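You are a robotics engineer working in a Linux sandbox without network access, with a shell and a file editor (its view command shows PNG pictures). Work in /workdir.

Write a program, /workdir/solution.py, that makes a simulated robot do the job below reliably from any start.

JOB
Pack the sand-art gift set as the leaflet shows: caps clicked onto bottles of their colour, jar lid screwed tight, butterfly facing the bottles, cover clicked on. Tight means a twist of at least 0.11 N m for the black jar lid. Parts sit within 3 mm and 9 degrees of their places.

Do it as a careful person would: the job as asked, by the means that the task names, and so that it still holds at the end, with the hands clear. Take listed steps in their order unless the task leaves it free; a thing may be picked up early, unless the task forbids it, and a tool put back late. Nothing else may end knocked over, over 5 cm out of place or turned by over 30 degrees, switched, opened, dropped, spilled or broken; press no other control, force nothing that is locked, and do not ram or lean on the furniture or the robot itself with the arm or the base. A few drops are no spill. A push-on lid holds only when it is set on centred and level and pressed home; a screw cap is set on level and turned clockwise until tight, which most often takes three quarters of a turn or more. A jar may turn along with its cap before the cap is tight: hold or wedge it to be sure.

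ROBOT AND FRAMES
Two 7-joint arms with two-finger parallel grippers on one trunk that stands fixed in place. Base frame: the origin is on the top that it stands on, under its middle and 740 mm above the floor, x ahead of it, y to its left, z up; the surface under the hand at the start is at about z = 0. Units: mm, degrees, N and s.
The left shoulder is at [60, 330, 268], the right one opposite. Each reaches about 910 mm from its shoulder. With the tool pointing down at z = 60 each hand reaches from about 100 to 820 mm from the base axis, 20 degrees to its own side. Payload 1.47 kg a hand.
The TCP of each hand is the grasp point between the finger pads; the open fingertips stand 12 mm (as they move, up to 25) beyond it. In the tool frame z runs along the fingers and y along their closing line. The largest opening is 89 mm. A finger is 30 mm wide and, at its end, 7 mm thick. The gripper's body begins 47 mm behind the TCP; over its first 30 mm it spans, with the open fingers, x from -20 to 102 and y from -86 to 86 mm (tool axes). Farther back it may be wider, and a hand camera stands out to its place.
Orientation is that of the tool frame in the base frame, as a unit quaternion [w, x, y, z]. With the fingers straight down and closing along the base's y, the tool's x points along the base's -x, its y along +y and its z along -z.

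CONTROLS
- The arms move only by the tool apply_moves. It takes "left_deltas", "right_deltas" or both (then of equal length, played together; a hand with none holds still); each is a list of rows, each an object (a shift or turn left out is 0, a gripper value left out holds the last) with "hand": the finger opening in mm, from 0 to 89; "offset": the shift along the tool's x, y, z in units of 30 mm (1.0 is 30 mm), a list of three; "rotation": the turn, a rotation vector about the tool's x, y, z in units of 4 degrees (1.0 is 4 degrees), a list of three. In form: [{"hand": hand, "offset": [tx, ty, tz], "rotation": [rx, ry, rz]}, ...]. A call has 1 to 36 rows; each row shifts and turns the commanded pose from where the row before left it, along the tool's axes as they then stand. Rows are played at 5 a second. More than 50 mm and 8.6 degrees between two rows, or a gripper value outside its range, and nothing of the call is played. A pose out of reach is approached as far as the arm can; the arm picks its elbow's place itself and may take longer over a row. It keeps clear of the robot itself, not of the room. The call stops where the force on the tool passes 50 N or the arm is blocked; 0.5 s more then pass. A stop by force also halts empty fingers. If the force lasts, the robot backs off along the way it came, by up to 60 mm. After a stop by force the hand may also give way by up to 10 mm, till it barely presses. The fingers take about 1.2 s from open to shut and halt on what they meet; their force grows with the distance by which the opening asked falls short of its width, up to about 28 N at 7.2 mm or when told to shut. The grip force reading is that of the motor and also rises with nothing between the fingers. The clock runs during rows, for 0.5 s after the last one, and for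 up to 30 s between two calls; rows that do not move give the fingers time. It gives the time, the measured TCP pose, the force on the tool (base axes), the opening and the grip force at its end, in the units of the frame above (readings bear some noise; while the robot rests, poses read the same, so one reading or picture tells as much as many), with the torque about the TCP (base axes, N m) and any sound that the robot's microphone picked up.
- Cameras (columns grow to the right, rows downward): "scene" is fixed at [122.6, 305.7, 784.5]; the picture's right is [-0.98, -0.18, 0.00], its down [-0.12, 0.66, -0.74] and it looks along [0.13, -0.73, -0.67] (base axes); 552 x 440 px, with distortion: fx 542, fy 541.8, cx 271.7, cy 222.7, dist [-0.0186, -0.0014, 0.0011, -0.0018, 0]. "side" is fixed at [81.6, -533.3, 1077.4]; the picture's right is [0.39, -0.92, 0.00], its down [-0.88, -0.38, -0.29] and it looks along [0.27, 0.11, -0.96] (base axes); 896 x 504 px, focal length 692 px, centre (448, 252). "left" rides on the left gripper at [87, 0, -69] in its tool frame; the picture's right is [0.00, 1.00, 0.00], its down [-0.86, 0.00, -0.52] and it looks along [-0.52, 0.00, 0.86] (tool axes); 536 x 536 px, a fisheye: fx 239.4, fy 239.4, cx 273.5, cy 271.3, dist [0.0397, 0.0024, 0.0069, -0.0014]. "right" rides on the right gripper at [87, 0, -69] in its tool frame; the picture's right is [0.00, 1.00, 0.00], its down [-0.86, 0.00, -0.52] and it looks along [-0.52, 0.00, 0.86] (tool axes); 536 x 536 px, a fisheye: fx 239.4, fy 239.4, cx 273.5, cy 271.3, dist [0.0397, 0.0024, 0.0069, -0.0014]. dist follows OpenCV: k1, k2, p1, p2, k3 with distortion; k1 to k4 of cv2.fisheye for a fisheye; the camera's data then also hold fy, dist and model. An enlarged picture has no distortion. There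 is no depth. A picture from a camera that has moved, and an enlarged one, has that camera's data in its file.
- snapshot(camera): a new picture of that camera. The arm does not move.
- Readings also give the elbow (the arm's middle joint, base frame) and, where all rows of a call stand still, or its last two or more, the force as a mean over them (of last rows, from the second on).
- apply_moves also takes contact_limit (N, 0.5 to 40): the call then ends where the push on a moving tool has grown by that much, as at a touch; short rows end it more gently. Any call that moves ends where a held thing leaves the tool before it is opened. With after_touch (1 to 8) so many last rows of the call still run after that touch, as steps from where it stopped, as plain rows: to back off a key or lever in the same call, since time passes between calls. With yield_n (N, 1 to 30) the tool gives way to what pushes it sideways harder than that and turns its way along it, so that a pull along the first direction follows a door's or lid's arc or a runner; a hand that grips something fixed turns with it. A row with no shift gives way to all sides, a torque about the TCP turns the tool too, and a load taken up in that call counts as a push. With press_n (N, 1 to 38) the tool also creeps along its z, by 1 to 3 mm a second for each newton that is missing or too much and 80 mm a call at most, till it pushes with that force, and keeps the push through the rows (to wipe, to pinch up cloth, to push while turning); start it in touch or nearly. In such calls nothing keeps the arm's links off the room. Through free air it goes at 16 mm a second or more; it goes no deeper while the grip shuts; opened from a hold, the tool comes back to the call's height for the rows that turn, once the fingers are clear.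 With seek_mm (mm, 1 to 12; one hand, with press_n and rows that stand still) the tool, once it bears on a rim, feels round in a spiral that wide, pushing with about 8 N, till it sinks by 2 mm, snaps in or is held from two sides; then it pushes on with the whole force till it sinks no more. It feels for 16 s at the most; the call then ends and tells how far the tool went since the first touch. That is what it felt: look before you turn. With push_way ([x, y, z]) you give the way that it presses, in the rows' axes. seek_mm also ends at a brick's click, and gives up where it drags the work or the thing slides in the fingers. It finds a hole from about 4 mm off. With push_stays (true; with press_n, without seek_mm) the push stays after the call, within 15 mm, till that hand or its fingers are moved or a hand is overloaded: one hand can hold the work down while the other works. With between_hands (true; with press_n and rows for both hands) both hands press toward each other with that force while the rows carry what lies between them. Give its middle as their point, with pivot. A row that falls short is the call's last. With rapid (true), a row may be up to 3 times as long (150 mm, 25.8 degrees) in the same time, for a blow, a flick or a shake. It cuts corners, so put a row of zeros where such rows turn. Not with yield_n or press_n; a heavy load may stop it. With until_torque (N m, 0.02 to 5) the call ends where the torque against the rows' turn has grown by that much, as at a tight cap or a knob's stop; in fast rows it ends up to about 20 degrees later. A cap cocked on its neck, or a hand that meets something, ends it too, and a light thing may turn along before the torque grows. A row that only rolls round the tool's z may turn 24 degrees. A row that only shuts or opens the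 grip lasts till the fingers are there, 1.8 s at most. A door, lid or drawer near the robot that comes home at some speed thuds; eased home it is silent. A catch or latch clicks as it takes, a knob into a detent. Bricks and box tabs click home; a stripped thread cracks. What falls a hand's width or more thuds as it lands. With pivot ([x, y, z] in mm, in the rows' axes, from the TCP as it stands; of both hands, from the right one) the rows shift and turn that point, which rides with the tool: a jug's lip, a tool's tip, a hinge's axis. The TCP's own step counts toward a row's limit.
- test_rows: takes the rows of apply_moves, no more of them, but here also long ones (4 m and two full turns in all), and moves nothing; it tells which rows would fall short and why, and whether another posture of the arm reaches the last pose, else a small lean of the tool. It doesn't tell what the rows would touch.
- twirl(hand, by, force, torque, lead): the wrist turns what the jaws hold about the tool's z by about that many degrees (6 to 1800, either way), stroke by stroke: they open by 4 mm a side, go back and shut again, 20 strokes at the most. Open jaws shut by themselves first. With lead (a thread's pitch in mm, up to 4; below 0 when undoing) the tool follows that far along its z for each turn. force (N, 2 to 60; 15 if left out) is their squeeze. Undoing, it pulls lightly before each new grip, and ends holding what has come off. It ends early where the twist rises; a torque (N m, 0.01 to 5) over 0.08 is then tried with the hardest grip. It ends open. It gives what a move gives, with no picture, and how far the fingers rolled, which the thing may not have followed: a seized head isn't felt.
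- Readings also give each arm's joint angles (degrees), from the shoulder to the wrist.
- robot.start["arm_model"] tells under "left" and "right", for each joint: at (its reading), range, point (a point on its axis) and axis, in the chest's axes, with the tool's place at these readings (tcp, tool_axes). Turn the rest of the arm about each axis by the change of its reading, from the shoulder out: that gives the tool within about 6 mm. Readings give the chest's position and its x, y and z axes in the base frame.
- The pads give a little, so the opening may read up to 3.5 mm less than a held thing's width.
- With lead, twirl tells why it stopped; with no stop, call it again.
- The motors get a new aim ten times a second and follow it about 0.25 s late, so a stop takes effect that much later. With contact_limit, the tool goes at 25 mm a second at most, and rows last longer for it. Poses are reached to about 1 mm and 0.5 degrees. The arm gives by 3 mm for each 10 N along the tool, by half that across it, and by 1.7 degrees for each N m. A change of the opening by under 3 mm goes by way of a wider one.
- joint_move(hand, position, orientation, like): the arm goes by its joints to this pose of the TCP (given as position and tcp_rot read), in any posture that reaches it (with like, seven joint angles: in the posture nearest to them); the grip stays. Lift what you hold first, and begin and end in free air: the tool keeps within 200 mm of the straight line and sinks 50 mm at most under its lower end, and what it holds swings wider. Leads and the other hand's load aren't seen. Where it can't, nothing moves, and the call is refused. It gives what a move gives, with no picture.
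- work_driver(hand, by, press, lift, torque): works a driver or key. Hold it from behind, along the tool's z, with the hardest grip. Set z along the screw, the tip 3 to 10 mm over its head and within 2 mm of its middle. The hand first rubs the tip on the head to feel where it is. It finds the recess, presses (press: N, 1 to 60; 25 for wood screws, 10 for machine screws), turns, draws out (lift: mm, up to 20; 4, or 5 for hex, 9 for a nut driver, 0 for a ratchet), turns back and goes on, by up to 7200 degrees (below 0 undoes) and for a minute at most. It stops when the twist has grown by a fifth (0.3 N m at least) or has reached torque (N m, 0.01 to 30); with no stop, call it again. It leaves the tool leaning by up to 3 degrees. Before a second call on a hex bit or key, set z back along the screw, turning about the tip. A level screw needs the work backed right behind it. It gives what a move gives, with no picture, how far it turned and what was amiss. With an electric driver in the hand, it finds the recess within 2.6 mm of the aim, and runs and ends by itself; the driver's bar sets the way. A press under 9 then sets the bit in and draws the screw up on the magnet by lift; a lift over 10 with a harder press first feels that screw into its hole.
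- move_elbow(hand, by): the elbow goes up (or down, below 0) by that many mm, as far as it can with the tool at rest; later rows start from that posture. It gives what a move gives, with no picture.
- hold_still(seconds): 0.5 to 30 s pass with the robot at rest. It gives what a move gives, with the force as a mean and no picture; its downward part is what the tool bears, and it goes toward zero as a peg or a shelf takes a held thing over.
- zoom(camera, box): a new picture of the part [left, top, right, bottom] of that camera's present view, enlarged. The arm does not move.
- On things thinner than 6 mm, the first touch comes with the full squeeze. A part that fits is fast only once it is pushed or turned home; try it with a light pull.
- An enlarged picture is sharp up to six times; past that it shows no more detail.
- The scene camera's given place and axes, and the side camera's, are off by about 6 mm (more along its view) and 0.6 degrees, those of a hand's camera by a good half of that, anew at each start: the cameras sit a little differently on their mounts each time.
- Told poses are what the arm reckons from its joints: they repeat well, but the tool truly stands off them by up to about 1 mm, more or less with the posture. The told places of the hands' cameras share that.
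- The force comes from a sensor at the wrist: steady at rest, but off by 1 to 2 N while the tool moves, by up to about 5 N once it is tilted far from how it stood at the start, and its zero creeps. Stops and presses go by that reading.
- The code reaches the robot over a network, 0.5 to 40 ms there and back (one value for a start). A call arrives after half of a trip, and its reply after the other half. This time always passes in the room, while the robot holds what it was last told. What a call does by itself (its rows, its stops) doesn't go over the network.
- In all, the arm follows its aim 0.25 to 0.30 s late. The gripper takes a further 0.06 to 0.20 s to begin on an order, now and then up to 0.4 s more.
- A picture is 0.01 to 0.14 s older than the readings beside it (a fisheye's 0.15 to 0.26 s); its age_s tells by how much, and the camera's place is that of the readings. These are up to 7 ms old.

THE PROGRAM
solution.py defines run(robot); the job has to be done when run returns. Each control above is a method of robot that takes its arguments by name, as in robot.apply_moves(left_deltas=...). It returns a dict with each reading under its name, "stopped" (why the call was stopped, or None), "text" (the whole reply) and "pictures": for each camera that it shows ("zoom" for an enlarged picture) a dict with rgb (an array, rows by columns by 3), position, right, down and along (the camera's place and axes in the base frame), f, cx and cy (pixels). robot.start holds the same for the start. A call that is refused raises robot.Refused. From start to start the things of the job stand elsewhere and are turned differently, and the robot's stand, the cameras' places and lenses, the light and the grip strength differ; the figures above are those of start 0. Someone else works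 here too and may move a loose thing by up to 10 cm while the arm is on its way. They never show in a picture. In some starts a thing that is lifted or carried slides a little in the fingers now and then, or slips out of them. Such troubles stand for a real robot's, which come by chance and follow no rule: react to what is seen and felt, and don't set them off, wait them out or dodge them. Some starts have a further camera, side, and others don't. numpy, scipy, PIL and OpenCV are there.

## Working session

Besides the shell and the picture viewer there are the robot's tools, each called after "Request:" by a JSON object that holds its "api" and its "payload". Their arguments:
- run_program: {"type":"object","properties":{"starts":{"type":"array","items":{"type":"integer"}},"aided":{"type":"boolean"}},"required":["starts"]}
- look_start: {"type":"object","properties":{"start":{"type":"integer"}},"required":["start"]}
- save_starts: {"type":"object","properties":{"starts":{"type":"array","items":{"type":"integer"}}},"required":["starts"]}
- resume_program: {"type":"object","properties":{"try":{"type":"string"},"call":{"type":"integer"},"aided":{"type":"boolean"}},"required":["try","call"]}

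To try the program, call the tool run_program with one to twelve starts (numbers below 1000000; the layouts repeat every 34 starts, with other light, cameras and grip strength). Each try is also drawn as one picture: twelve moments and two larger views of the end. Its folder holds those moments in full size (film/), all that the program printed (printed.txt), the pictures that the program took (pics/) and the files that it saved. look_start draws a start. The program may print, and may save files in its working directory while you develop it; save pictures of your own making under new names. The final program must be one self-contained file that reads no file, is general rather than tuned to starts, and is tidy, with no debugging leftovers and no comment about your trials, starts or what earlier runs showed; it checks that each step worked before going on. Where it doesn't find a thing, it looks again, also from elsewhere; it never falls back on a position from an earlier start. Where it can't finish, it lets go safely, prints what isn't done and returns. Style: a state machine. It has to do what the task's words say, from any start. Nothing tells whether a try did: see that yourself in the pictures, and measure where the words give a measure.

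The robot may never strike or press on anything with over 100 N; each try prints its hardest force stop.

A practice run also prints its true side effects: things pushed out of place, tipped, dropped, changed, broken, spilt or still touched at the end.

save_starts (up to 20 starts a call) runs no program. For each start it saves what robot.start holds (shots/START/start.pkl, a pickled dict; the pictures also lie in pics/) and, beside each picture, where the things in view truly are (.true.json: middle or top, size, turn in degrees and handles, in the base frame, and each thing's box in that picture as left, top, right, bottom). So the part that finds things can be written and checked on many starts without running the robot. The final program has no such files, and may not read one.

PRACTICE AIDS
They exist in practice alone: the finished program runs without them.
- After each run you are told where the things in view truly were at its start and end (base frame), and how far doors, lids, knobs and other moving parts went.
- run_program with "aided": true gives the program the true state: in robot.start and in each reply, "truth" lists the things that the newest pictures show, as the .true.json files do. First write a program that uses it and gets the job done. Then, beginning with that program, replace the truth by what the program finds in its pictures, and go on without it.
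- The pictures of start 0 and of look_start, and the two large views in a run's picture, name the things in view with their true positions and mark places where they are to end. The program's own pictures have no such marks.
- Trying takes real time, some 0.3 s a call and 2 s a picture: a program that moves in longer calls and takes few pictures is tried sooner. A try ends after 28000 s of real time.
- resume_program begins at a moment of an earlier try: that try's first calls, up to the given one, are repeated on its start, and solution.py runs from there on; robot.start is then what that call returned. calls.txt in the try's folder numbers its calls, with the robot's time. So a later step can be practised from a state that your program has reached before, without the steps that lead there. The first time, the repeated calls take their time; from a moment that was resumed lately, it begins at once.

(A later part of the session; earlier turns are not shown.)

```bash
cd /workdir && ls -la . src dev && wc -l src/*.py && cat src/00_head.py src/10_geometry.py src/20_body.py
```

```text
.:
total 92
drwxr-xr-x  9 agent agent  4096 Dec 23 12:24 .
drwxr-xr-x 22 root  root   4096 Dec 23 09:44 ..
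drwxr-xr-x  3 agent agent  4096 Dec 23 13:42 dev
drwxr-xr-x  2 agent agent  4096 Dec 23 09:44 pics
drwxr-xr-x 32 agent agent  4096 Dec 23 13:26 runs
drwxr-xr-x 36 agent agent  4096 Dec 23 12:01 shots
-rw-r--r--  1 agent agent 55500 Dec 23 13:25 solution.py
drwxr-xr-x  2 agent agent  4096 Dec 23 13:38 src
drwxr-xr-x  3 agent agent  4096 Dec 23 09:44 start0
drwxr-xr-x  2 agent agent  4096 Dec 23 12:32 view

dev:
total 4672
drwxr-xr-x 3 agent agent    4096 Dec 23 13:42 .
drwxr-xr-x 9 agent agent    4096 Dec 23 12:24 ..
drwxr-xr-x 2 agent agent    4096 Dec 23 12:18 __pycache__
-rw-r--r-- 1 agent agent    4518 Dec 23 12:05 base.py
-rw-r--r-- 1 agent agent     450 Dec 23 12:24 build.py
-rw-r--r-- 1 agent agent    2163 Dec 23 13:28 c1.py
-rw-r--r-- 1 agent agent     684 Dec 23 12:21 carve.py
-rw-r--r-- 1 agent agent    1656 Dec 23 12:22 carve2.py
-rw-r--r-- 1 agent agent    3099 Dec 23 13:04 common.py
-rw-r--r-- 1 agent agent    1648 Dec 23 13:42 d1.py
-rw-r--r-- 1 agent agent     864 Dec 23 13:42 d2.py
-rw-r--r-- 1 agent agent     766 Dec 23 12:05 e1.py
-rw-r--r-- 1 agent agent    1392 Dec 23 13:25 e10.py
-rw-r--r-- 1 agent agent    1289 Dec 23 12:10 e2.py
-rw-r--r-- 1 agent agent    1397 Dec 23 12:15 e3.py
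-rw-r--r-- 1 agent agent    1198 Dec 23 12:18 e4.py
-rw-r--r-- 1 agent agent    3943 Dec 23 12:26 e5.py
-rw-r--r-- 1 agent agent    3615 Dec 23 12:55 e6.py
-rw-r--r-- 1 agent agent     640 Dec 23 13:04 e7.py
-rw-r--r-- 1 agent agent     934 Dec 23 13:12 e8.py
-rw-r--r-- 1 agent agent    2484 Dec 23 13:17 e9.py
-rw-r--r-- 1 agent agent    1278 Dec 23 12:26 fake.py
-rw-r--r-- 1 agent agent    2926 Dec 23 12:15 kin0.py
-rw-r--r-- 1 agent agent    2338 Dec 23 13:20 lib.py
-rw-r--r-- 1 agent agent     624 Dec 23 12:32 m1.py
-rw-r--r-- 1 agent agent    1382 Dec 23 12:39 m10.py
-rw-r--r-- 1 agent agent    1227 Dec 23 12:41 m11.py
-rw-r--r-- 1 agent agent     430 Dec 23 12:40 m12.py
-rw-r--r-- 1 agent agent     237 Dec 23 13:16 m13.py
-rw-r--r-- 1 agent agent     243 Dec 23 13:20 m14.py
-rw-r--r-- 1 agent agent    1640 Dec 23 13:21 m15.py
-rw-r--r-- 1 agent agent     512 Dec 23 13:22 m16.py
-rw-r--r-- 1 agent agent    1109 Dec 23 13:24 m17.py
-rw-r--r-- 1 agent agent     392 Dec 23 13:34 m18.py
-rw-r--r-- 1 agent agent    2686 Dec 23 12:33 m2.py
-rw-r--r-- 1 agent agent     631 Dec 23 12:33 m3.py
-rw-r--r-- 1 agent agent     248 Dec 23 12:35 m4.py
-rw-r--r-- 1 agent agent     331 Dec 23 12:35 m5.py
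-rw-r--r-- 1 agent agent     316 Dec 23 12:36 m6.py
-rw-r--r-- 1 agent agent    1117 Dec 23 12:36 m7.py
-rw-r--r-- 1 agent agent     849 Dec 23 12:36 m8.py
-rw-r--r-- 1 agent agent    1307 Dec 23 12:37 m9.py
-rw-r--r-- 1 agent agent     322 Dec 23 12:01 montage.py
-rw-r--r-- 1 agent agent     260 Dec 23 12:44 p1.py
-rw-r--r-- 1 agent agent    2471 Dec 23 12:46 p2.py
-rw-r--r-- 1 agent agent     640 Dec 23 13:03 s1.py
-rw-r--r-- 1 agent agent     587 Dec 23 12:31 show.py
-rw-r--r-- 1 agent agent   62877 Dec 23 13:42 sol.py
-rw-r--r-- 1 agent agent    1582 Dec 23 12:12 tools.py
-rw-r--r-- 1 agent agent     187 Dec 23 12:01 truth.py
-rw-r--r-- 1 agent agent 4510172 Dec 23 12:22 vox.pkl

src:
total 96
drwxr-xr-x 2 agent agent  4096 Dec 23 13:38 .
drwxr-xr-x 9 agent agent  4096 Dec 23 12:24 ..
-rw-r--r-- 1 agent agent   315 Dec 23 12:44 00_head.py
-rw-r--r-- 1 agent agent  4287 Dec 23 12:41 10_geometry.py
-rw-r--r-- 1 agent agent  7977 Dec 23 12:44 20_body.py
-rw-r--r-- 1 agent agent  8658 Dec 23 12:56 30_motion.py
-rw-r--r-- 1 agent agent  3211 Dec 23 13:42 40_views.py
-rw-r--r-- 1 agent agent 11398 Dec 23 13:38 45_shapes.py
-rw-r--r-- 1 agent agent  2719 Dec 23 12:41 48_fitting.py
-rw-r--r-- 1 agent agent  4428 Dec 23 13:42 50_room.py
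-rw-r--r-- 1 agent agent  8646 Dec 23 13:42 52_finding.py
-rw-r--r-- 1 agent agent  6233 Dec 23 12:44 60_planner.py
-rw-r--r-- 1 agent agent  4985 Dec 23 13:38 65_world.py
   10 src/00_head.py
  129 src/10_geometry.py
  160 src/20_body.py
  194 src/30_motion.py
   68 src/40_views.py
  200 src/45_shapes.py
   50 src/48_fitting.py
   87 src/50_room.py
  156 src/52_finding.py
  127 src/60_planner.py
  101 src/65_world.py
 1282 total
"""Packs the sand-art gift set in the leaflet's order."""
from collections import namedtuple
from functools import cached_property, lru_cache
from itertools import product

import cv2
import numpy as np
from scipy import ndimage
from scipy.optimize import least_squares
from scipy.spatial.transform import Rotation
# ---------------------------------------------------------------- geometry

X, Y, UP = np.eye(3)
DOWN = np.diag([-1.0, 1.0, -1.0])


def unit(v):
    v = np.asarray(v, float)
    return v / np.maximum(np.linalg.norm(v, axis=-1, keepdims=True), 1e-12)


def spin(axis, degrees):
    """Rotation matrices about coordinate axis 0, 1 or 2, for one angle or an array of them."""
    a = np.radians(np.asarray(degrees, float))
    i, j = (axis + 1) % 3, (axis + 2) % 3
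    m = np.zeros(a.shape + (3, 3))
    m[..., axis, axis] = 1
    m[..., i, i] = m[..., j, j] = np.cos(a)
    m[..., j, i] = np.sin(a)
    m[..., i, j] = -np.sin(a)
    return m


def turn(vector):
    """The rotation matrix of a rotation vector in degrees."""
    return Rotation.from_rotvec(vector, degrees=True).as_matrix()


def turn_of(matrix):
    return Rotation.from_matrix(matrix).as_rotvec(degrees=True)


def angle_between(a, b):
    return np.degrees(np.arccos(np.clip(np.sum(unit(a) * unit(b), -1), -1, 1)))


def shortest_turn(a, b):
    """The smallest rotation that takes direction a to direction b."""
    return turn(unit(np.cross(a, b)) * angle_between(a, b))


def frame_along(axis):
    """A rotation whose third column is the axis."""
    side = unit(np.cross(axis, X if abs(axis[0]) < 0.8 else Y))
    return np.column_stack([side, np.cross(axis, side), axis])


def heading(degrees):
    return spin(2, degrees)[..., 0]


def tool_axes(yaw, pitch=0.0):
    """Fingers down, turned by yaw; a positive pitch raises the camera's side."""
    return spin(2, yaw) @ DOWN @ spin(1, pitch)


class Pose:
    """A place and an orientation."""

    def __init__(self, p, R=np.eye(3)):
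        self.p, self.R = np.array(p, float), np.array(R, float)

    def __matmul__(self, other):
        return Pose(self.at(other.p), self.R @ other.R)

    def __add__(self, shift):
        return Pose(self.p + shift, self.R)

    def at(self, points):
        return self.p + np.asarray(points, float) @ self.R.T

    def local(self, points):
        return (np.asarray(points, float) - self.p) @ self.R

    def inverse(self):
        return Pose(-self.p @ self.R, self.R.T)

    @property
    def axis(self):
        return self.R[:, 2]

    @property
    def tilt(self):
        return angle_between(self.axis, UP)


class Solid:
    """An obstacle: a box, or a cylinder about its z axis."""

    def __init__(self, pose, low, high, is_round=False):
        low, high = np.array(low, float), np.array(high, float)
        self.pose = Pose(pose.at((low + high) / 2), pose.R)
        self.half, self.is_round = (high - low) / 2, is_round

    @classmethod
    def cylinder(cls, pose, radius, z0, z1):
        return cls(pose, (-radius, -radius, z0), (radius, radius, z1), True)

    def distance(self, points):
        q = np.abs(self.pose.local(points))
        if self.is_round:
            d = np.stack([np.hypot(q[..., 0], q[..., 1]), q[..., 2]], -1) - self.half[1:]
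        else:
            d = q - self.half
        return np.sqrt(np.sum(np.maximum(d, 0) ** 2, -1)) + np.minimum(d.max(-1), 0)

    def hides(self, eye, points):
        """For which points the line of sight from the eye passes through the solid."""
        start = self.pose.local(eye)
        way = self.pose.local(points) - start + 1e-9
        ends = np.stack([(-self.half - start) / way, (self.half - start) / way])
        enter, leave = ends.min(0).max(-1), ends.max(0).min(-1)
        if self.is_round:
            a, b = np.sum(way[..., :2] ** 2, -1), way[..., :2] @ start[:2]
            root = np.sqrt(np.maximum(b * b - a * (start[:2] @ start[:2] - self.half[0] ** 2), 0))
            enter, leave = np.maximum(enter, (-b - root) / a), np.minimum(leave, (-b + root) / a)
        return (enter < leave) & (leave > 0) & (enter < 0.995)


def clearance(centres, radii, solids):
    """The least gap between each set of balls (the last but one axis) and the solids."""
    gap = np.full(centres.shape[:-2], 200.0)
    flat = centres.reshape(-1, 3)
    low, high = flat.min(0), flat.max(0)
    middle, reach = (low + high) / 2, np.linalg.norm(high - low) / 2 + radii.max() + 40
    for solid in solids:
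        if solid.distance(middle) < reach:
            gap = np.minimum(gap, (solid.distance(centres) - radii).min(-1))
    return gap
# ---------------------------------------------------------------- the robot's body

SHOULDERS = {"left": np.array([60.0, 330.0, 268.0]), "right": np.array([60.0, -330.0, 268.0])}
JOINT_SIGNS = {"left": np.array([-1, 1, -1, 1, -1, 1, -1]), "right": np.ones(7)}
JOINT_LOW = np.array([-175, -116, -175, -3, -175, -95, -175])
JOINT_HIGH = np.array([175, 118, 175, 181, 175, 178, 175])
LINK_OFFSETS = np.array([(0, 0, 0), (0, 0, 0), (0, 0, 293), (52.5, 0, 0), (-77.5, 0, 342.5),
                         (0, 0, 0), (-76, 0, 97), (0, 0, 150)], float)
LINK_CAPSULES = [  # link, the path of its middle line, radius
    (1, [(0, 0, 0), (0, 82, 0), (0, 82, 105), (0, 0, 105)], 53),
    (1, [(0, 0, 140), (0, 0, 220)], 46),
    (2, [(0, 0, -55), (52, 8, 0), (52, -40, 0)], 47),
    (3, [(0, -80, 0), (-77, -78, 85), (-77, 0, 85)], 46),
    (3, [(-77, 0, 120), (-77, 0, 180)], 41),
    (4, [(0, -12, -140), (0, -56, -80), (0, -56, -35)], 36),
    (5, [(0, -54, 0), (0, 16, 0)], 40),
    (5, [(-38, 0, 0), (-76, 0, 0), (-76, 0, 85)], 43),
]
FULLY_OPEN = 89.0
CAMERA_MOUNT = Pose((86.7, 0, -69.3), spin(1, -31.1) @ spin(2, 90))


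def link_balls():
    balls = []
    for link, path, radius in LINK_CAPSULES:
        path = np.array(path, float)
        balls.append((link, *path[0], radius))
        for a, b in zip(path, path[1:]):
            steps = int(np.ceil(np.linalg.norm(b - a) / 42))
            balls += [(link, *(a + (b - a) * (k + 1) / steps), radius) for k in range(steps)]
    balls = np.array(balls)
    return balls[:, 0].astype(int), balls[:, 1:4], balls[:, 4]


BALL_LINKS, BALL_CENTRES, BALL_RADII = link_balls()


def fingertip(width):
    """How far the fingertips stand beyond the TCP at this opening."""
    return np.sqrt(55 ** 2 - (width / 2 - 9) ** 2) - 30


def hand_balls(width):
    """Balls (x, y, z, radius) that cover the gripper, in the tool frame."""
    tip, half = fingertip(width), width / 2
    knuckle = np.array([0, np.interp(width, [0, 25, 50, 89], [43, 54, 65, 78]),
                        np.interp(width, [0, 25, 50, 89], [-42, -48, -54, -68])])
    pin = np.array([0, half + 9, tip - 47])
    finger = [(x, half + 3.5, tip - z, 3.5) for x in (-12, -4, 4, 12) for z in (3.3, 11, 20, 34)]
    finger += [(x, half + y, tip - 0.3, 0.3) for x in (-14.7, 14.7) for y in (0.3, 6.7)]
    finger += [(x, half + 7, tip - z, 6) for x in (-3, 3) for z in (16, 30)]
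    finger += [(*(pin + x * X), 10) for x in (-5, 5)] + [(*(pin + knuckle) / 2, 10), (*knuckle, 11)]
    side = finger + [(x, y, -55, 10) for x in (-11, 21) for y in (14, 42)]
    side += [(4, 22, -88, 31), (0, 12, -125, 38), (-46, 7, -91, 12), (-46, 7, -110, 12)]
    middle = [(0, 0, -160, 39), (0, -42, -165, 12), (91, 0, -82, 21), (68, 0, -101, 9), (50, 0, -112, 9)]
    side = np.array(side, float)
    return np.vstack([side, side * [1, -1, 1, 1], middle])


def hand_solids(tool, width):
    """Boxes that cover what the hand's camera sees of the hand."""
    tip, half = fingertip(width), width / 2
    boxes = [((-20, -95, -140), (36, 95, -44))]
    for side in (-1, 1):
        for x, y0, y1, z0, z1 in ((17, half - 1, half + 9, tip - 44, tip + 2),
                                  (11, half, half + 16, tip - 44, tip - 8),
                                  (17, max(half - 20, 0), half + 45, -50, tip - 38)):
            boxes.append(((-x, min(side * y0, side * y1), z0), (x, max(side * y0, side * y1), z1)))
    return [Solid(tool, *box) for box in boxes]


def link_frames(side, q):
    """Origins and axes of the seven links and the tool, for rows of joint angles."""
    q = np.atleast_2d(q) * JOINT_SIGNS[side]
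    p, R = np.tile(SHOULDERS[side], (len(q), 1)), np.tile(np.eye(3), (len(q), 1, 1))
    origins, axes = [], []
    for i, offset in enumerate(LINK_OFFSETS):
        p = p + R @ offset
        R = R @ (spin(2, 180) if i == 7 else spin(2 - i % 2, q[:, i]))
        origins.append(p)
        axes.append(R)
    return np.stack(origins, 1), np.stack(axes, 1)


def tool_pose(side, q):
    origins, axes = link_frames(side, q)
    return Pose(origins[0, 7], axes[0, 7])


def body_balls(side, q, carried):
    """Centres of the arm's balls, and of the balls that ride with the tool."""
    origins, axes = link_frames(side, q)
    centres = BALL_CENTRES * [1, JOINT_SIGNS[side][0], 1]
    arm = origins[:, BALL_LINKS] + np.einsum("nbij,bj->nbi", axes[:, BALL_LINKS], centres)
    hand = origins[:, 7, None] + carried[:, :3] @ axes[:, 7].transpose(0, 2, 1)
    return arm, hand


def postures(side, pose, step=4.0):
    """The joint angles that put the tool at the pose, sampled over the last joint."""
    q7 = np.arange(-170.0, 171.0, step)
    R6 = pose.R @ spin(2, 180 - q7)
    wrist = pose.at(-LINK_OFFSETS[7]) - R6 @ LINK_OFFSETS[6] - SHOULDERS[side]
    upper, fore = LINK_OFFSETS[2] + LINK_OFFSETS[3], LINK_OFFSETS[4]
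    cosine = (np.sum(wrist ** 2, 1) - upper @ upper - fore @ fore) / (
        2 * np.linalg.norm(upper) * np.linalg.norm(fore))
    u = unit(wrist)
    ux, uz = np.sum(u * R6[..., 0], 1), np.sum(u * R6[..., 2], 1)
    found = []
    with np.errstate(invalid="ignore", divide="ignore"):
        q4 = np.degrees(np.arccos(cosine) + np.arctan2(upper[0], upper[2]) - np.arctan2(fore[0], fore[2]))
        v = unit(spin(1, -q4) @ upper + fore)
        for flip in (1, -1):
            q6 = -np.degrees(np.arctan2(ux, uz) + flip * np.arccos(v[:, 2] / np.hypot(ux, uz)))
            R5 = R6 @ spin(1, -q6)
            z = R5[..., 2]
            x = (u - v[:, 2:] * z) / v[:, :1]
            R4 = np.stack([x, np.cross(z, x), z], -1)
            q5 = np.degrees(np.arctan2(np.sum(R4[..., 1] * R5[..., 0], 1), np.sum(x * R5[..., 0], 1)))
            R3 = R4 @ spin(1, -q4)
            for s in (1, -1):
                q1, q2, q3 = np.degrees([np.arctan2(s * R3[:, 1, 2], s * R3[:, 0, 2]),
                                         s * np.arccos(R3[:, 2, 2]),
                                         np.arctan2(s * R3[:, 2, 1], -s * R3[:, 2, 0])])
                found.append(np.column_stack([q1, q2, q3, q4, q5, (q6 + 180) % 360 - 180, q7]))
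    q = np.vstack(found) * JOINT_SIGNS[side]
    return q[np.all((q > JOINT_LOW + 4) & (q < JOINT_HIGH - 1), 1)]


def follow(side, q, pose, steps=3):
    """Where rows of joint angles end up when the tool goes to a nearby pose with the least motion."""
    q = np.array(q, float, ndmin=2)
    for k in range(steps + 2):
        origins, axes = link_frames(side, q)
        spins = np.stack([axes[:, i, :, 2 - i % 2] for i in range(7)], 1) * JOINT_SIGNS[side][:, None]
        jacobian = np.concatenate([np.cross(spins, origins[:, 7:] - origins[:, :7]) / 300, spins], 2)
        error = np.hstack([(pose.p - origins[:, 7]) / 300,
                           np.radians(turn_of(pose.R @ axes[:, 7].transpose(0, 2, 1)))])
        gram = jacobian.transpose(0, 2, 1) @ jacobian + 1e-4 * np.eye(6)
        change = (jacobian @ np.linalg.solve(gram, error[..., None]))[..., 0]
        q += np.degrees(change) / max(steps - k, 1)
    return q


def self_gap(side, arm, hand, radii):
    """The least gap between parts of one arm that can meet."""
    def between(a, ra, b, rb):
        square = np.sum(a * a, 2)[:, :, None] + np.sum(b * b, 2)[:, None] - 2 * a @ b.transpose(0, 2, 1)
        return (np.sqrt(np.maximum(square, 0)) - ra[:, None] - rb).min((1, 2))

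    near, fore, far = BALL_LINKS <= 1, (BALL_LINKS == 3) | (BALL_LINKS == 4), BALL_LINKS >= 4
    foot = Pose(SHOULDERS[side] * [1, 1, 0])
    column = [Solid.cylinder(foot, 48, 0, 268), Solid.cylinder(foot, 64, 0, 16),
              Solid(foot, (-100, -30, 0), (0, 30, 60))]
    moving = np.concatenate([arm[:, BALL_LINKS >= 2], hand], 1)
    return np.min([
        clearance(moving, np.append(BALL_RADII[BALL_LINKS >= 2], radii), column),
        between(np.concatenate([arm[:, far], hand], 1), np.append(BALL_RADII[far], radii),
                arm[:, near], BALL_RADII[near]),
        between(hand, radii, arm[:, fore], BALL_RADII[fore])], 0)
```

```bash
cd /workdir && cat src/30_motion.py src/40_views.py
```

```text
# ---------------------------------------------------------------- planning and moving


class Trouble(Exception):
    """A step did not work."""


class Space:
    """The room that one arm has, with a given opening and load."""

    def __init__(self, side, solids, width, load=()):
        self.side, self.solids = side, solids
        self.carried = np.vstack([hand_balls(width), np.reshape(load, (-1, 4))])

    def hand_gap(self, poses):
        p, R = np.array([o.p for o in poses]), np.array([o.R for o in poses])
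        centres = p[:, None] + self.carried[:, :3] @ R.transpose(0, 2, 1)
        return clearance(centres, self.carried[:, 3], self.solids)

    def gaps(self, q):
        """What the links and the hand have to spare, for rows of joint angles."""
        arm, hand = body_balls(self.side, q, self.carried)
        links = np.minimum(clearance(arm, BALL_RADII, self.solids) - LINK_MARGIN,
                           self_gap(self.side, arm, hand, self.carried[:, 3]) - SELF_MARGIN)
        return links, clearance(hand, self.carried[:, 3], self.solids)

    def slack(self, q):
        links, hand = self.gaps(q)
        return np.minimum(links, hand - TRAVEL_MARGIN)

    def best_posture(self, pose, near, onward=()):
        """A posture for the pose from which straight moves also reach the onward poses, and its cost."""
        q = postures(self.side, pose)
        cost = (np.linalg.norm((q - near) * JOINT_WEIGHTS, axis=1) * 0.25
                + np.linalg.norm(np.maximum(np.abs(q) - EASY_ANGLES, 0), axis=1))
        order = np.argsort(cost)[:48]
        q, cost, end = q[order], cost[order], q[order]
        spare = self.gaps(q)[0] if len(q) else np.zeros(0)
        for goal in onward:
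            q, cost, end, spare = (a[spare > 0] for a in (q, cost, end, spare))
            if not len(q):
                break
            end = follow(self.side, end, goal)
            inside = np.all((end > JOINT_LOW + 2) & (end < JOINT_HIGH - 1), 1)
            inside &= np.linalg.norm(link_frames(self.side, end)[0][:, 7] - goal.p, axis=1) < 1
            spare = np.where(inside, np.minimum(spare, self.gaps(end)[0]), -1)
        if not np.any(spare > 0):
            return None, np.inf
        cost = np.where(spare > 0, cost + 2 * np.maximum(20 - spare, 0), np.inf)
        return q[np.argmin(cost)], cost.min()

    def route(self, start, goal, rng):
        """Postures that lead from start to goal along free straight lines in joint space."""
        ends = np.array([start, goal])
        tight = np.minimum(self.slack(ends) - 1, 0)

        def free(a, b):
            q = np.linspace(a, b, int(np.abs(b - a).max() / 1.5) + 2)
            near_end = np.abs(q[:, None] - ends).max(2) < 12
            least = np.where(near_end, tight, 0).min(1)
            return np.all(self.slack(q[::6]) > least[::6]) and np.all(self.slack(q) > least)

        if free(*ends):
            return [goal]
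        trees = [([start], [None]), ([goal], [None])]
        for k in range(700):
            nodes, parents = trees[k % 2]
            centre = start + (goal - start) * rng.random()
            aim = np.clip(centre + rng.normal(0, 12 + k / 5, 7), JOINT_LOW + 5, JOINT_HIGH - 5)
            i = np.argmin(np.linalg.norm(np.array(nodes) - aim, axis=1))
            new = nodes[i] + (aim - nodes[i]) * min(1, 35 / np.abs(aim - nodes[i]).max())
            if self.slack(new)[0] < 0 or not free(nodes[i], new):
                continue
            nodes.append(new)
            parents.append(i)
            others = trees[1 - k % 2][0]
            j = np.argmin(np.linalg.norm(np.array(others) - new, axis=1))
            if free(new, others[j]):
                tips = (len(nodes) - 1, j) if k % 2 == 0 else (j, len(nodes) - 1)
                path = branch(*trees[0], tips[0])[::-1] + branch(*trees[1], tips[1])
                return shortened(path, free)
        raise Trouble("no free way for the arm")


LINK_MARGIN, SELF_MARGIN, TRAVEL_MARGIN = 10.0, 6.0, 16.0
JOINT_WEIGHTS = np.array([1, 1, 1, 1, 0.7, 0.7, 0.35])
EASY_ANGLES = np.array([70, 60, 25, 165, 25, 120, 150])


def branch(nodes, parents, i):
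    path = []
    while i is not None:
        path.append(nodes[i])
        i = parents[i]
    return path


def shortened(path, free):
    i, kept = 0, []
    while i < len(path) - 1:
        i = next(j for j in range(len(path) - 1, i, -1) if j == i + 1 or free(path[i], path[j]))
        kept.append(path[i])
    return kept


class Arm:
    """One arm: its latest readings and its moves."""

    def __init__(self, robot, side):
        self.robot, self.side = robot, side
        self.rng = np.random.default_rng(0)
        self.mount_error = np.zeros(6)
        self.read(robot.start)
        self.aim = self.pose
        self.first_view = self.view_in(robot.start, side)

    def read(self, reply):
        def value(name):
            return np.array(reply[f"{self.side}_{name}"], float)

        self.pose = Pose(value("position"), Rotation.from_quat(np.roll(value("tcp_rot"), -1)).as_matrix())
        self.force, self.torque, self.q = value("contact_force"), value("torque"), value("joint angles")
        self.width, self.squeeze = float(value("gripper_width")), float(value("grip_force"))
        self.stopped, self.text = reply.get("stopped"), reply["text"]

    def solids(self):
        """Cylinders that cover the arm as it stands."""
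        centres = body_balls(self.side, self.q, np.zeros((1, 4)))[0][0]
        return ([Solid.cylinder(Pose(p), r, -r, r) for p, r in zip(centres[::2], BALL_RADII[::2] + 12)]
                + [Solid.cylinder(self.pose, 112, -170, 30),
                   Solid.cylinder(Pose(SHOULDERS[self.side]), 64, -SHOULDERS[self.side][2], 0)])

    def rows_to(self, goal, step, degrees=8.0):
        """Rows that take the commanded pose straight to the goal."""
        shift, twist = goal.p - self.aim.p, turn_of(self.aim.R.T @ goal.R)
        n = int(max(1, np.ceil(np.linalg.norm(shift) / step), np.ceil(np.linalg.norm(twist) / degrees)))
        return [{"offset": (shift @ self.aim.R @ turn(twist * k / n) / n / 30).tolist(),
                 "rotation": (twist / n / 4).tolist()} for k in range(n)]

    def play(self, rows, **options):
        self.read(self.robot.apply_moves(**{self.side + "_deltas": rows}, **options))

    def line(self, goal, step=25.0, **options):
        """Moves the tool straight to the goal. Tells whether it got there without a stop."""
        rows = self.rows_to(goal, step)
        for k in range(0, len(rows), 36):
            self.play(rows[k:k + 36], **options)
            if self.stopped or "out of reach" in self.text:
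                self.aim = self.pose
                return False
        self.aim = goal
        return True

    def grip(self, width):
        self.play([{"hand": float(np.clip(width, 0, FULLY_OPEN))}])

    def rest(self, seconds=0.5):
        self.read(self.robot.hold_still(seconds=seconds))

    def view_in(self, reply, name):
        return View(reply["pictures"][name], self.pose.p, self.width, self.mount_error)

    def snapshot(self):
        return self.view_in(self.robot.snapshot(camera=self.side), self.side)

    def zoom(self, target, radius):
        """An enlarged view of a ball round the target."""
        lens, local = self.first_view, camera_on(self.pose, self.mount_error).local(target)
        half = np.clip(lens.focal[0] * radius / np.linalg.norm(local), 45, 150)
        middle = np.clip(lens.project(lens.pose.at(local)), half + 1, len(lens.rgb) - half - 1)
        box = np.round(np.append(middle - half, middle + half)).astype(int).tolist()
        return self.view_in(self.robot.zoom(camera=self.side, box=box), "zoom")

    def travel(self, goal, space):
        """Takes the arm to a posture through free air."""
        for _ in range(4):
            if all(self.hop_to(q) for q in space.route(self.q, goal, self.rng)):
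                return
        raise Trouble("the arm does not get there")

    def hop_to(self, goal):
        start = self.q
        for q in np.linspace(start, goal, int(np.max(np.abs(goal - start) * JOINT_WEIGHTS) / 55) + 2)[1:]:
            pose = tool_pose(self.side, q)
            try:
                self.read(self.robot.joint_move(
                    hand=self.side, position=pose.p.tolist(), like=q.tolist(),
                    orientation=np.roll(Rotation.from_matrix(pose.R).as_quat(), 1).tolist()))
            except self.robot.Refused:
                return False
            self.aim = self.pose if self.stopped else pose
            if self.stopped:
                raise Trouble("the arm met something on its way")
        return True
# ---------------------------------------------------------------- pictures

IMAGE_CIRCLE = 270


def camera_on(tool, mount_error):
    return tool @ CAMERA_MOUNT @ Pose(mount_error[:3], turn(mount_error[3:]))


def in_sight(eye, points, solids):
    clear = np.ones(np.shape(points)[:-1], bool)
    for solid in solids:
        clear &= ~solid.hides(eye, points)
    return clear


class View:
    """A picture from a hand's camera. Its place follows from the tool's and the mounting error."""

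    def __init__(self, picture, position, width, mount_error):
        self.rgb = picture["rgb"].astype(np.float32)
        axes = np.column_stack([picture["right"], picture["down"], picture["along"]])
        self.tool = Pose(position, Rotation.from_matrix(axes).as_matrix() @ CAMERA_MOUNT.R.T)
        self.pose = camera_on(self.tool, mount_error)
        self.hand = hand_solids(self.tool, width)
        self.focal = np.array([picture["f"], picture.get("fy", picture["f"])])
        self.centre = np.array([picture["cx"], picture["cy"]])
        self.bend = picture["dist"] if picture.get("model") == "fisheye" else None

    def frames(self, pixels):
        inside = np.all((pixels > 4) & (pixels < len(self.rgb) - 4), -1)
        return inside if self.bend is None else inside & (np.linalg.norm(pixels - self.centre, axis=-1) < IMAGE_CIRCLE)

    def sees(self, points, solids=()):
        """Which points lie in the picture, hidden neither by the hand nor by the solids."""
        return self.frames(self.project(points)) & in_sight(self.pose.p, points, [*self.hand, *solids])

    def stretch(self, angle):
        return 1 + sum(k * angle ** (2 * i + 2) for i, k in enumerate(self.bend))

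    def project(self, points):
        q = self.pose.local(points)
        if self.bend is None:
            return q[..., :2] / np.maximum(q[..., 2:], 1e-3) * self.focal + self.centre
        off_axis = np.maximum(np.hypot(q[..., :1], q[..., 1:2]), 1e-9)
        angle = np.arctan2(off_axis, q[..., 2:])
        return q[..., :2] / off_axis * angle * self.stretch(angle) * self.focal + self.centre

    def rays(self, pixels):
        flat = (np.asarray(pixels, float) - self.centre) / self.focal
        if self.bend is None:
            return unit(np.concatenate([flat, np.ones_like(flat[..., :1])], -1)) @ self.pose.R.T
        angle = bent = np.linalg.norm(flat, axis=-1, keepdims=True)
        for _ in range(6):
            angle = bent / self.stretch(angle)
        return np.concatenate([unit(flat) * np.sin(angle), np.cos(angle)], -1) @ self.pose.R.T

    def on_level(self, pixels, z):
        rays = self.rays(pixels)
        return self.pose.p + rays * (z - self.pose.p[2]) / rays[..., 2:]

    def colours(self, pixels, image=None):
        """The picture's values at these pixels; zero outside it."""
        image = self.rgb if image is None else image
        flat = np.reshape(pixels, (-1, 2)).astype(np.float32)
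        rows = np.vstack([flat, np.zeros((256 - len(flat) % 256, 2), np.float32)]).reshape(-1, 256, 2)
        values = cv2.remap(image, rows, None, cv2.INTER_LINEAR).reshape((-1,) + image.shape[2:])
        return values[:len(flat)].reshape(np.shape(pixels)[:-1] + image.shape[2:])
```

```bash
cd /workdir && cat src/45_shapes.py src/48_fitting.py
```

```text
# ---------------------------------------------------------------- the shapes of the parts

Hold = namedtuple("Hold", "pose width cost")  # the part's pose in the tool frame, and the fingers' opening
Skin = namedtuple("Skin", "points normals paints")  # the normals' lengths are areas


class Turned:
    """A part that is round about its z axis.

    Each ring is (z, radius, paint up to the next ring). The fingers take it within the band. It can
    rest at the tilts in rests, and it rights itself when it is let go leaning by up to lean degrees.
    It is brought home with the tool no more than steepest degrees off its axis.
    """

    spins, yaws = np.arange(0, 360, 15), [0]

    def __init__(self, rings, band, rests, grooves=(), lean=0, steepest=60):
        self.z, self.r = (np.array([ring[k] for ring in rings], float) for k in (0, 1))
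        self.paints = [ring[2] for ring in rings[:-1]]
        self.normals = unit(np.column_stack([np.diff(self.z), -np.diff(self.r)]))
        self.band, self.rests, self.grooves, self.lean, self.steepest = band, rests, grooves, lean, steepest
        self.height, self.radius = self.z[-1], self.r.max()
        self.middle = np.array([0, 0, self.height / 2])
        self.size = np.hypot(self.radius, self.height / 2)
        around = heading(np.arange(0, 360, 22.5))
        self.outline = (self.r[:, None, None] * around + self.z[:, None, None] * UP).reshape(-1, 3)
        self.balls = np.array([(0, 0, z, self.radius)
                               for z in np.linspace(self.radius / 2, self.height - self.radius / 2, 5)])

    def radius_at(self, z):
        return np.interp(z, self.z + np.arange(len(self.z)) * 1e-6, self.r, -1, -1)

    def solids(self, pose):
        """Cylinders that cover it; nothing may pass under the overhang of an upright part."""
        rises = np.nonzero(np.diff(self.z) > 0)[0]
        radii = np.maximum(self.r[rises], self.r[rises + 1])
        if pose.tilt < 10:
            radii = np.maximum.accumulate(radii[::-1])[::-1]
        return [Solid.cylinder(pose, r, self.z[rises[radii == r][0]], self.z[rises[radii == r][-1] + 1])
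                for r in np.unique(radii)]

    @cached_property
    def holds(self):
        """The ways to hold it: by its side at any pitch, or by its two ends."""
        low, high = self.band
        width = 2 * self.radius_at((low + high) / 2)
        tip, zs = fingertip(width), np.arange(0, self.height, 0.5) + 0.25
        in_band, wider = (zs > low) & (zs < high), 2 * self.radius_at(zs) > width + 1
        wanted, step = min(high - low - 1, 20), 1.5 if high - low < 20 else 3
        found = []
        for pitch, across in product(range(-170, 181, 10), np.arange(-15, 15.1, step)):
            R = tool_axes(0, pitch)
            for along in np.arange(low - 21, high + 21, step):
                pose = Pose(np.array([across, 0, along]) - R[:, 2] * (tip - 6), R).inverse()
                x, _, z = pose.at(zs[:, None] * UP).T
                inset = np.minimum(15 - np.abs(x), tip - z)
                held = in_band & (inset > 2) & (z > tip - 38)
                if held.sum() < 8 or np.any(wider & (inset > -6)):
                    continue
                outline = pose.at(self.outline)
                if not np.any((np.abs(outline[:, 0]) < 24) & (outline[:, 2] < tip - 42)):
                    cost = (40 * max(1 - held.sum() / 2 / wanted, 0) + 4 * max(7 - inset[held].max(), 0)
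                            + 0.4 * abs(x[held].mean()) + 0.2 * abs(zs[held].mean() - self.height / 2))
                    found.append(Hold(pose, width, cost))
        if 90 in self.rests and not wider.any():
            for side, across, depth in product((-1, 1), range(-12, 13, 3), (3, 5, 8)):
                R = np.column_stack([side * Y, side * UP, X])
                place = self.middle + R @ (across, 0, depth - fingertip(self.height))
                found.append(Hold(Pose(place, R).inverse(), self.height, 40 + abs(across) - depth))
        return found

    def can_seat(self, hold):
        """Whether it can be brought home in this hold: by its side, and leaning little enough."""
        pitch = angle_between(hold.pose.axis, -UP)
        centred = self.steepest > 0 or abs(hold.pose.p[0]) < 0.1
        return abs(hold.pose.axis[1]) < 0.5 and pitch < self.steepest + 1 and centred

    @cached_property
    def skin(self):
        spacing, found = np.sqrt(self.radius * (self.radius + self.height)) / 6, []
        for i, (outward, upward) in enumerate(self.normals):
            length = np.hypot(self.z[i + 1] - self.z[i], self.r[i + 1] - self.r[i])
            rows = int(np.ceil(length / spacing))
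            for k in range(rows):
                z, r = (a[i] + (a[i + 1] - a[i]) * (k + 0.5) / rows for a in (self.z, self.r))
                count = max(int(2 * np.pi * r / spacing), 3)
                area = length / rows * 2 * np.pi * r / count
                found += [(r * out + z * UP, (outward * out + upward * UP) * area, self.paints[i])
                          for out in heading((np.arange(count) + k / 2) * 360 / count)]
        return Skin(*map(np.array, zip(*found)))

    def edges(self, eye):
        """Points and directions of the edges that show from the eye, all in the part's frame."""
        away, bearing = np.hypot(*eye[:2]), np.degrees(np.arctan2(eye[1], eye[0]))
        found = [circle((0, 0, z), r) for z, r in self.grooves if (eye[2] - z) * (z - self.height / 2) > 0]
        for i, (outward, upward) in enumerate(self.normals):
            lean = self.r[i] * outward - upward * (eye[2] - self.z[i])
            if abs(lean) < outward * away and self.z[i + 1] - self.z[i] > 2:
                for side in (-1, 1):
                    out = heading(bearing + side * np.degrees(np.arccos(lean / outward / away)))
                    found.append(segment(*(self.r[j] * out + self.z[j] * UP for j in (i, i + 1))))
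            if i:
                ring, along = circle((0, 0, self.z[i]), self.r[i])
                sight = unit(eye - ring)
                facing = [n[0] * np.sum(unit(ring * [1, 1, 0]) * sight, 1) + n[1] * sight[:, 2] > 0
                          for n in self.normals[i - 1:i + 1]]
                marked = self.paints[i] != self.paints[i - 1] or self.normals[i] @ self.normals[i - 1] < 0.4
                shows = facing[0] | facing[1] if marked else facing[0] ^ facing[1]
                found.append((ring[shows], along[shows]))
        points, directions = map(np.vstack, zip(*found))
        path = points[:, None] + unit(eye - points)[:, None] * np.arange(1.5, 60, 2)[:, None]
        shows = np.all(np.hypot(path[..., 0], path[..., 1]) > self.radius_at(path[..., 2]) - 0.3, 1)
        return points[shows], directions[shows]


class Slab:
    """A part that is known by a painted box, which the fingers take across its x from above.

    The box stands on a clear body, if there is one. Its +x face is painted back.
    """

    lean, steepest = 0, 20

    def __init__(self, size, rests, back="own", body=(0, 0, 0), chamfer=0.0):
        self.half, self.rests, self.back, self.chamfer = np.array(size) / 2, rests, back, chamfer
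        self.height, self.size = body[2] + size[2], np.linalg.norm(self.half)
        self.middle = np.array([0, 0, self.height - self.half[2]])
        self.spins, self.yaws = [0, 180][:1 + (back == "own")], range(0, 360, 15)
        self.boxes = [(self.middle - self.half, self.middle + self.half)]
        if body[2]:
            self.boxes.append((np.array(body) * [-0.5, -0.5, 0], np.array(body) * [0.5, 0.5, 1]))
        self.outline = np.array([corner for box in self.boxes for corner in product(*zip(*box))])
        low, high = self.boxes[-1]
        steps = [np.linspace(a + 6, b - 6, int((b - a) / 22) + 1) for a, b in zip(low, high)]
        self.balls = np.array([(*p, 9) for p in product(*steps) if np.any((p < low + 7) | (p > high - 7))])

    def solids(self, pose):
        return [Solid(pose, *box) for box in self.boxes]

    @cached_property
    def holds(self):
        width, found = 2 * self.half[0], []
        depth = min(2 * self.half[2] - 3, 26)
        for yaw, pitch in product((90, 270), range(-40, 41, 10)):
            R = tool_axes(yaw, pitch)
            tips = (self.height - depth + 15 * abs(R[2, 0])) * UP
            found.append(Hold(Pose(tips - R[:, 2] * fingertip(width), R).inverse(), width, 0.5 * abs(pitch)))
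        return found

    def can_seat(self, hold):
        return angle_between(hold.pose.axis, -UP) < self.steepest + 1

    @cached_property
    def skin(self):
        found = []
        for k, side in product(range(3), (-1, 1)):
            counts = np.where(np.arange(3) == k, 1, np.ceil(self.half * 12 / self.size).clip(3)).astype(int)
            normal = side * np.eye(3)[k]
            area = 4 * self.half.prod() / self.half[k] / counts.prod()
            found += [(self.middle + self.half * (normal + (2 * np.array(cell) + 1) / counts - 1), normal * area,
                       self.back if normal[0] > 0 else "own") for cell in np.ndindex(*counts)]
        return Skin(*map(np.array, zip(*found)))

    def edges(self, eye):
        found, half = [], self.half - self.chamfer
        for signs in product((-1, 0, 1), repeat=3):
            along, middle = 1 - np.abs(signs), self.middle + half * signs
            if along.sum() == 1 and np.any((eye - middle) * signs > 0):
                found.append(segment(middle - half * along, middle + half * along))
        return tuple(map(np.vstack, zip(*found)))


def circle(centre, radius):
    angles = np.linspace(0, 360, int(radius * 4) + 4, endpoint=False)
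    return np.array(centre) + radius * heading(angles), heading(angles + 90)


def segment(a, b):
    points = np.linspace(a, b, int(np.linalg.norm(b - a) / 1.5) + 2)[1:-1]
    return points, np.tile(unit(b - a), (len(points), 1))


BOTTLE = Turned([(0, 0, "own"), (0, 12.5, "own"), (1.5, 14, "own"), (37, 14, "white"), (40, 14, "white"),
                 (44, 11.3, "white"), (44, 7.4, "white"), (51.5, 7.4, "white"), (53, 6.2, "foil"), (53, 0, "")],
                band=(2, 40), rests=(0, 90), lean=8)
CAP = Turned([(0, 0, "own"), (0, 11, "own"), (13, 11, "own"), (15.5, 4, "own"), (25, 2.2, "own"), (25, 0, "")],
             band=(0, 13), rests=(0, 90, 127), grooves=[(0, 7.8)], lean=25, steepest=20)
JAR = Turned([(0, 0, "own"), (0, 17.3, "own"), (1.5, 19, "own"), (34, 19, "own"), (34, 15.8, "white"),
              (42, 15.5, "foil"), (42, 0, "")], band=(2, 34), rests=(0, 90, 180), lean=15)
LID = Turned([(0, 0, "own"), (0, 20.2, "own"), (11.3, 20.2, "own"), (12, 19.5, "own"), (12, 0, "")],
             band=(0, 11.5), rests=(0, 90, 180), grooves=[(0, 16.5)], lean=30, steepest=0)
FUNNEL = Turned([(0, 0, "own"), (0, 6.3, "own"), (14, 6.3, "own"), (14, 10.5, "own"),
                 (35, 20, "own"), (44, 20, "own"), (44, 0, "")],
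                band=(35, 44), rests=(0, 68, 180), grooves=[(44, 18)])
TUBE = Turned([(0, 0, "own"), (0, 8, "own"), (1, 9, "own"), (60, 9, "white"), (68, 9, "white"),
               (68, 0, "")], band=(2, 68), rests=(0, 90))
BRUSH = Turned([(0, 0, "own"), (0, 6.4, "own"), (41, 6.4, "foil"), (52, 6.6, "bristles"), (64, 8, "bristles"),
                (70, 4.5, "bristles"), (70, 0, "")], band=(2, 68), rests=(0, 91))
CARD = Slab((12, 118, 77), rests=(0, 90), back="foil")
COVER = Slab((16, 60, 18), rests=(0,), body=(148, 208, 85), chamfer=0.5)
# ---------------------------------------------------------------- fitting shapes to pictures


def edge_strengths(view, pixels, across):
    """How sharply the colour changes at even steps across each edge point."""
    colours = view.colours(pixels[:, None] + across[:, None] * EDGE_STEPS[:, None])
    level = colours.mean(-1, keepdims=True)
    shade = np.concatenate([level, 2 * (colours - level)], -1) / (level.mean(1, keepdims=True) + 40)
    strength = np.linalg.norm(ndimage.gaussian_filter1d(shade, 1.5, axis=1, order=1), axis=-1)
    return np.maximum(strength - 0.7 * ndimage.uniform_filter1d(strength, 13, axis=1), 0)


EDGE_STEPS = np.linspace(-1, 1, 61)


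def fit_edges(views, shape, place, spread, reach=6.0, rounds=4, solids=()):
    """Finds the numbers x for which the shape, at place(x, view), lies on the edges in the views.

    Each number is thought to be zero within its spread. Also gives the share of edges that were found.
    """
    spread = np.array(spread, float)
    x, share = np.zeros(len(spread)), 0.0
    for span in np.geomspace(reach, 1.8, rounds):
        slopes, strengths = [], []
        for view in views:
            pose = place(x, view)
            points, directions = shape.edges(pose.local(view.pose.p))
            shown = view.sees(pose.at(points), solids)
            points, directions = points[shown], directions[shown]
            if len(points) < 10:
                continue
            pixels = view.project(pose.at(points))
            normals = unit(view.project(pose.at(points + 0.1 * directions)) - pixels)[:, ::-1] * [1, -1]
            scale = view.focal[0] / np.linalg.norm(pose.at(points) - view.pose.p, axis=1, keepdims=True)
            moved = [view.project(place(x + 0.01 * step, view).at(points)) for step in np.eye(len(x))]
            slopes.append(np.sum((moved - pixels) * normals, -1).T / scale / 0.01)
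            strengths.append(edge_strengths(view, pixels, normals * scale * span))
        if not slopes:
            return x, 0.0
        slopes, strengths, offsets = np.vstack(slopes), np.vstack(strengths), EDGE_STEPS * span
        strengths = (strengths / (strengths + 0.02)) ** 2
        change = np.zeros(len(x))
        for blur in np.geomspace(span / 2.5, span / 8, 14):
            near = strengths * np.exp(-0.5 * ((offsets - (slopes @ change)[:, None]) / blur) ** 2)
            mass = near.sum(1)
            weights, aims = mass / (mass + 0.15), near @ offsets / (mass + 1e-9)
            prior = np.diag((2 * blur / spread) ** 2)
            change = np.linalg.solve(slopes.T * weights @ slopes + prior, slopes.T @ (weights * aims) - prior @ x)
        x, share = x + change, np.mean(near.max(1) > 0.02)
    return x, share
```

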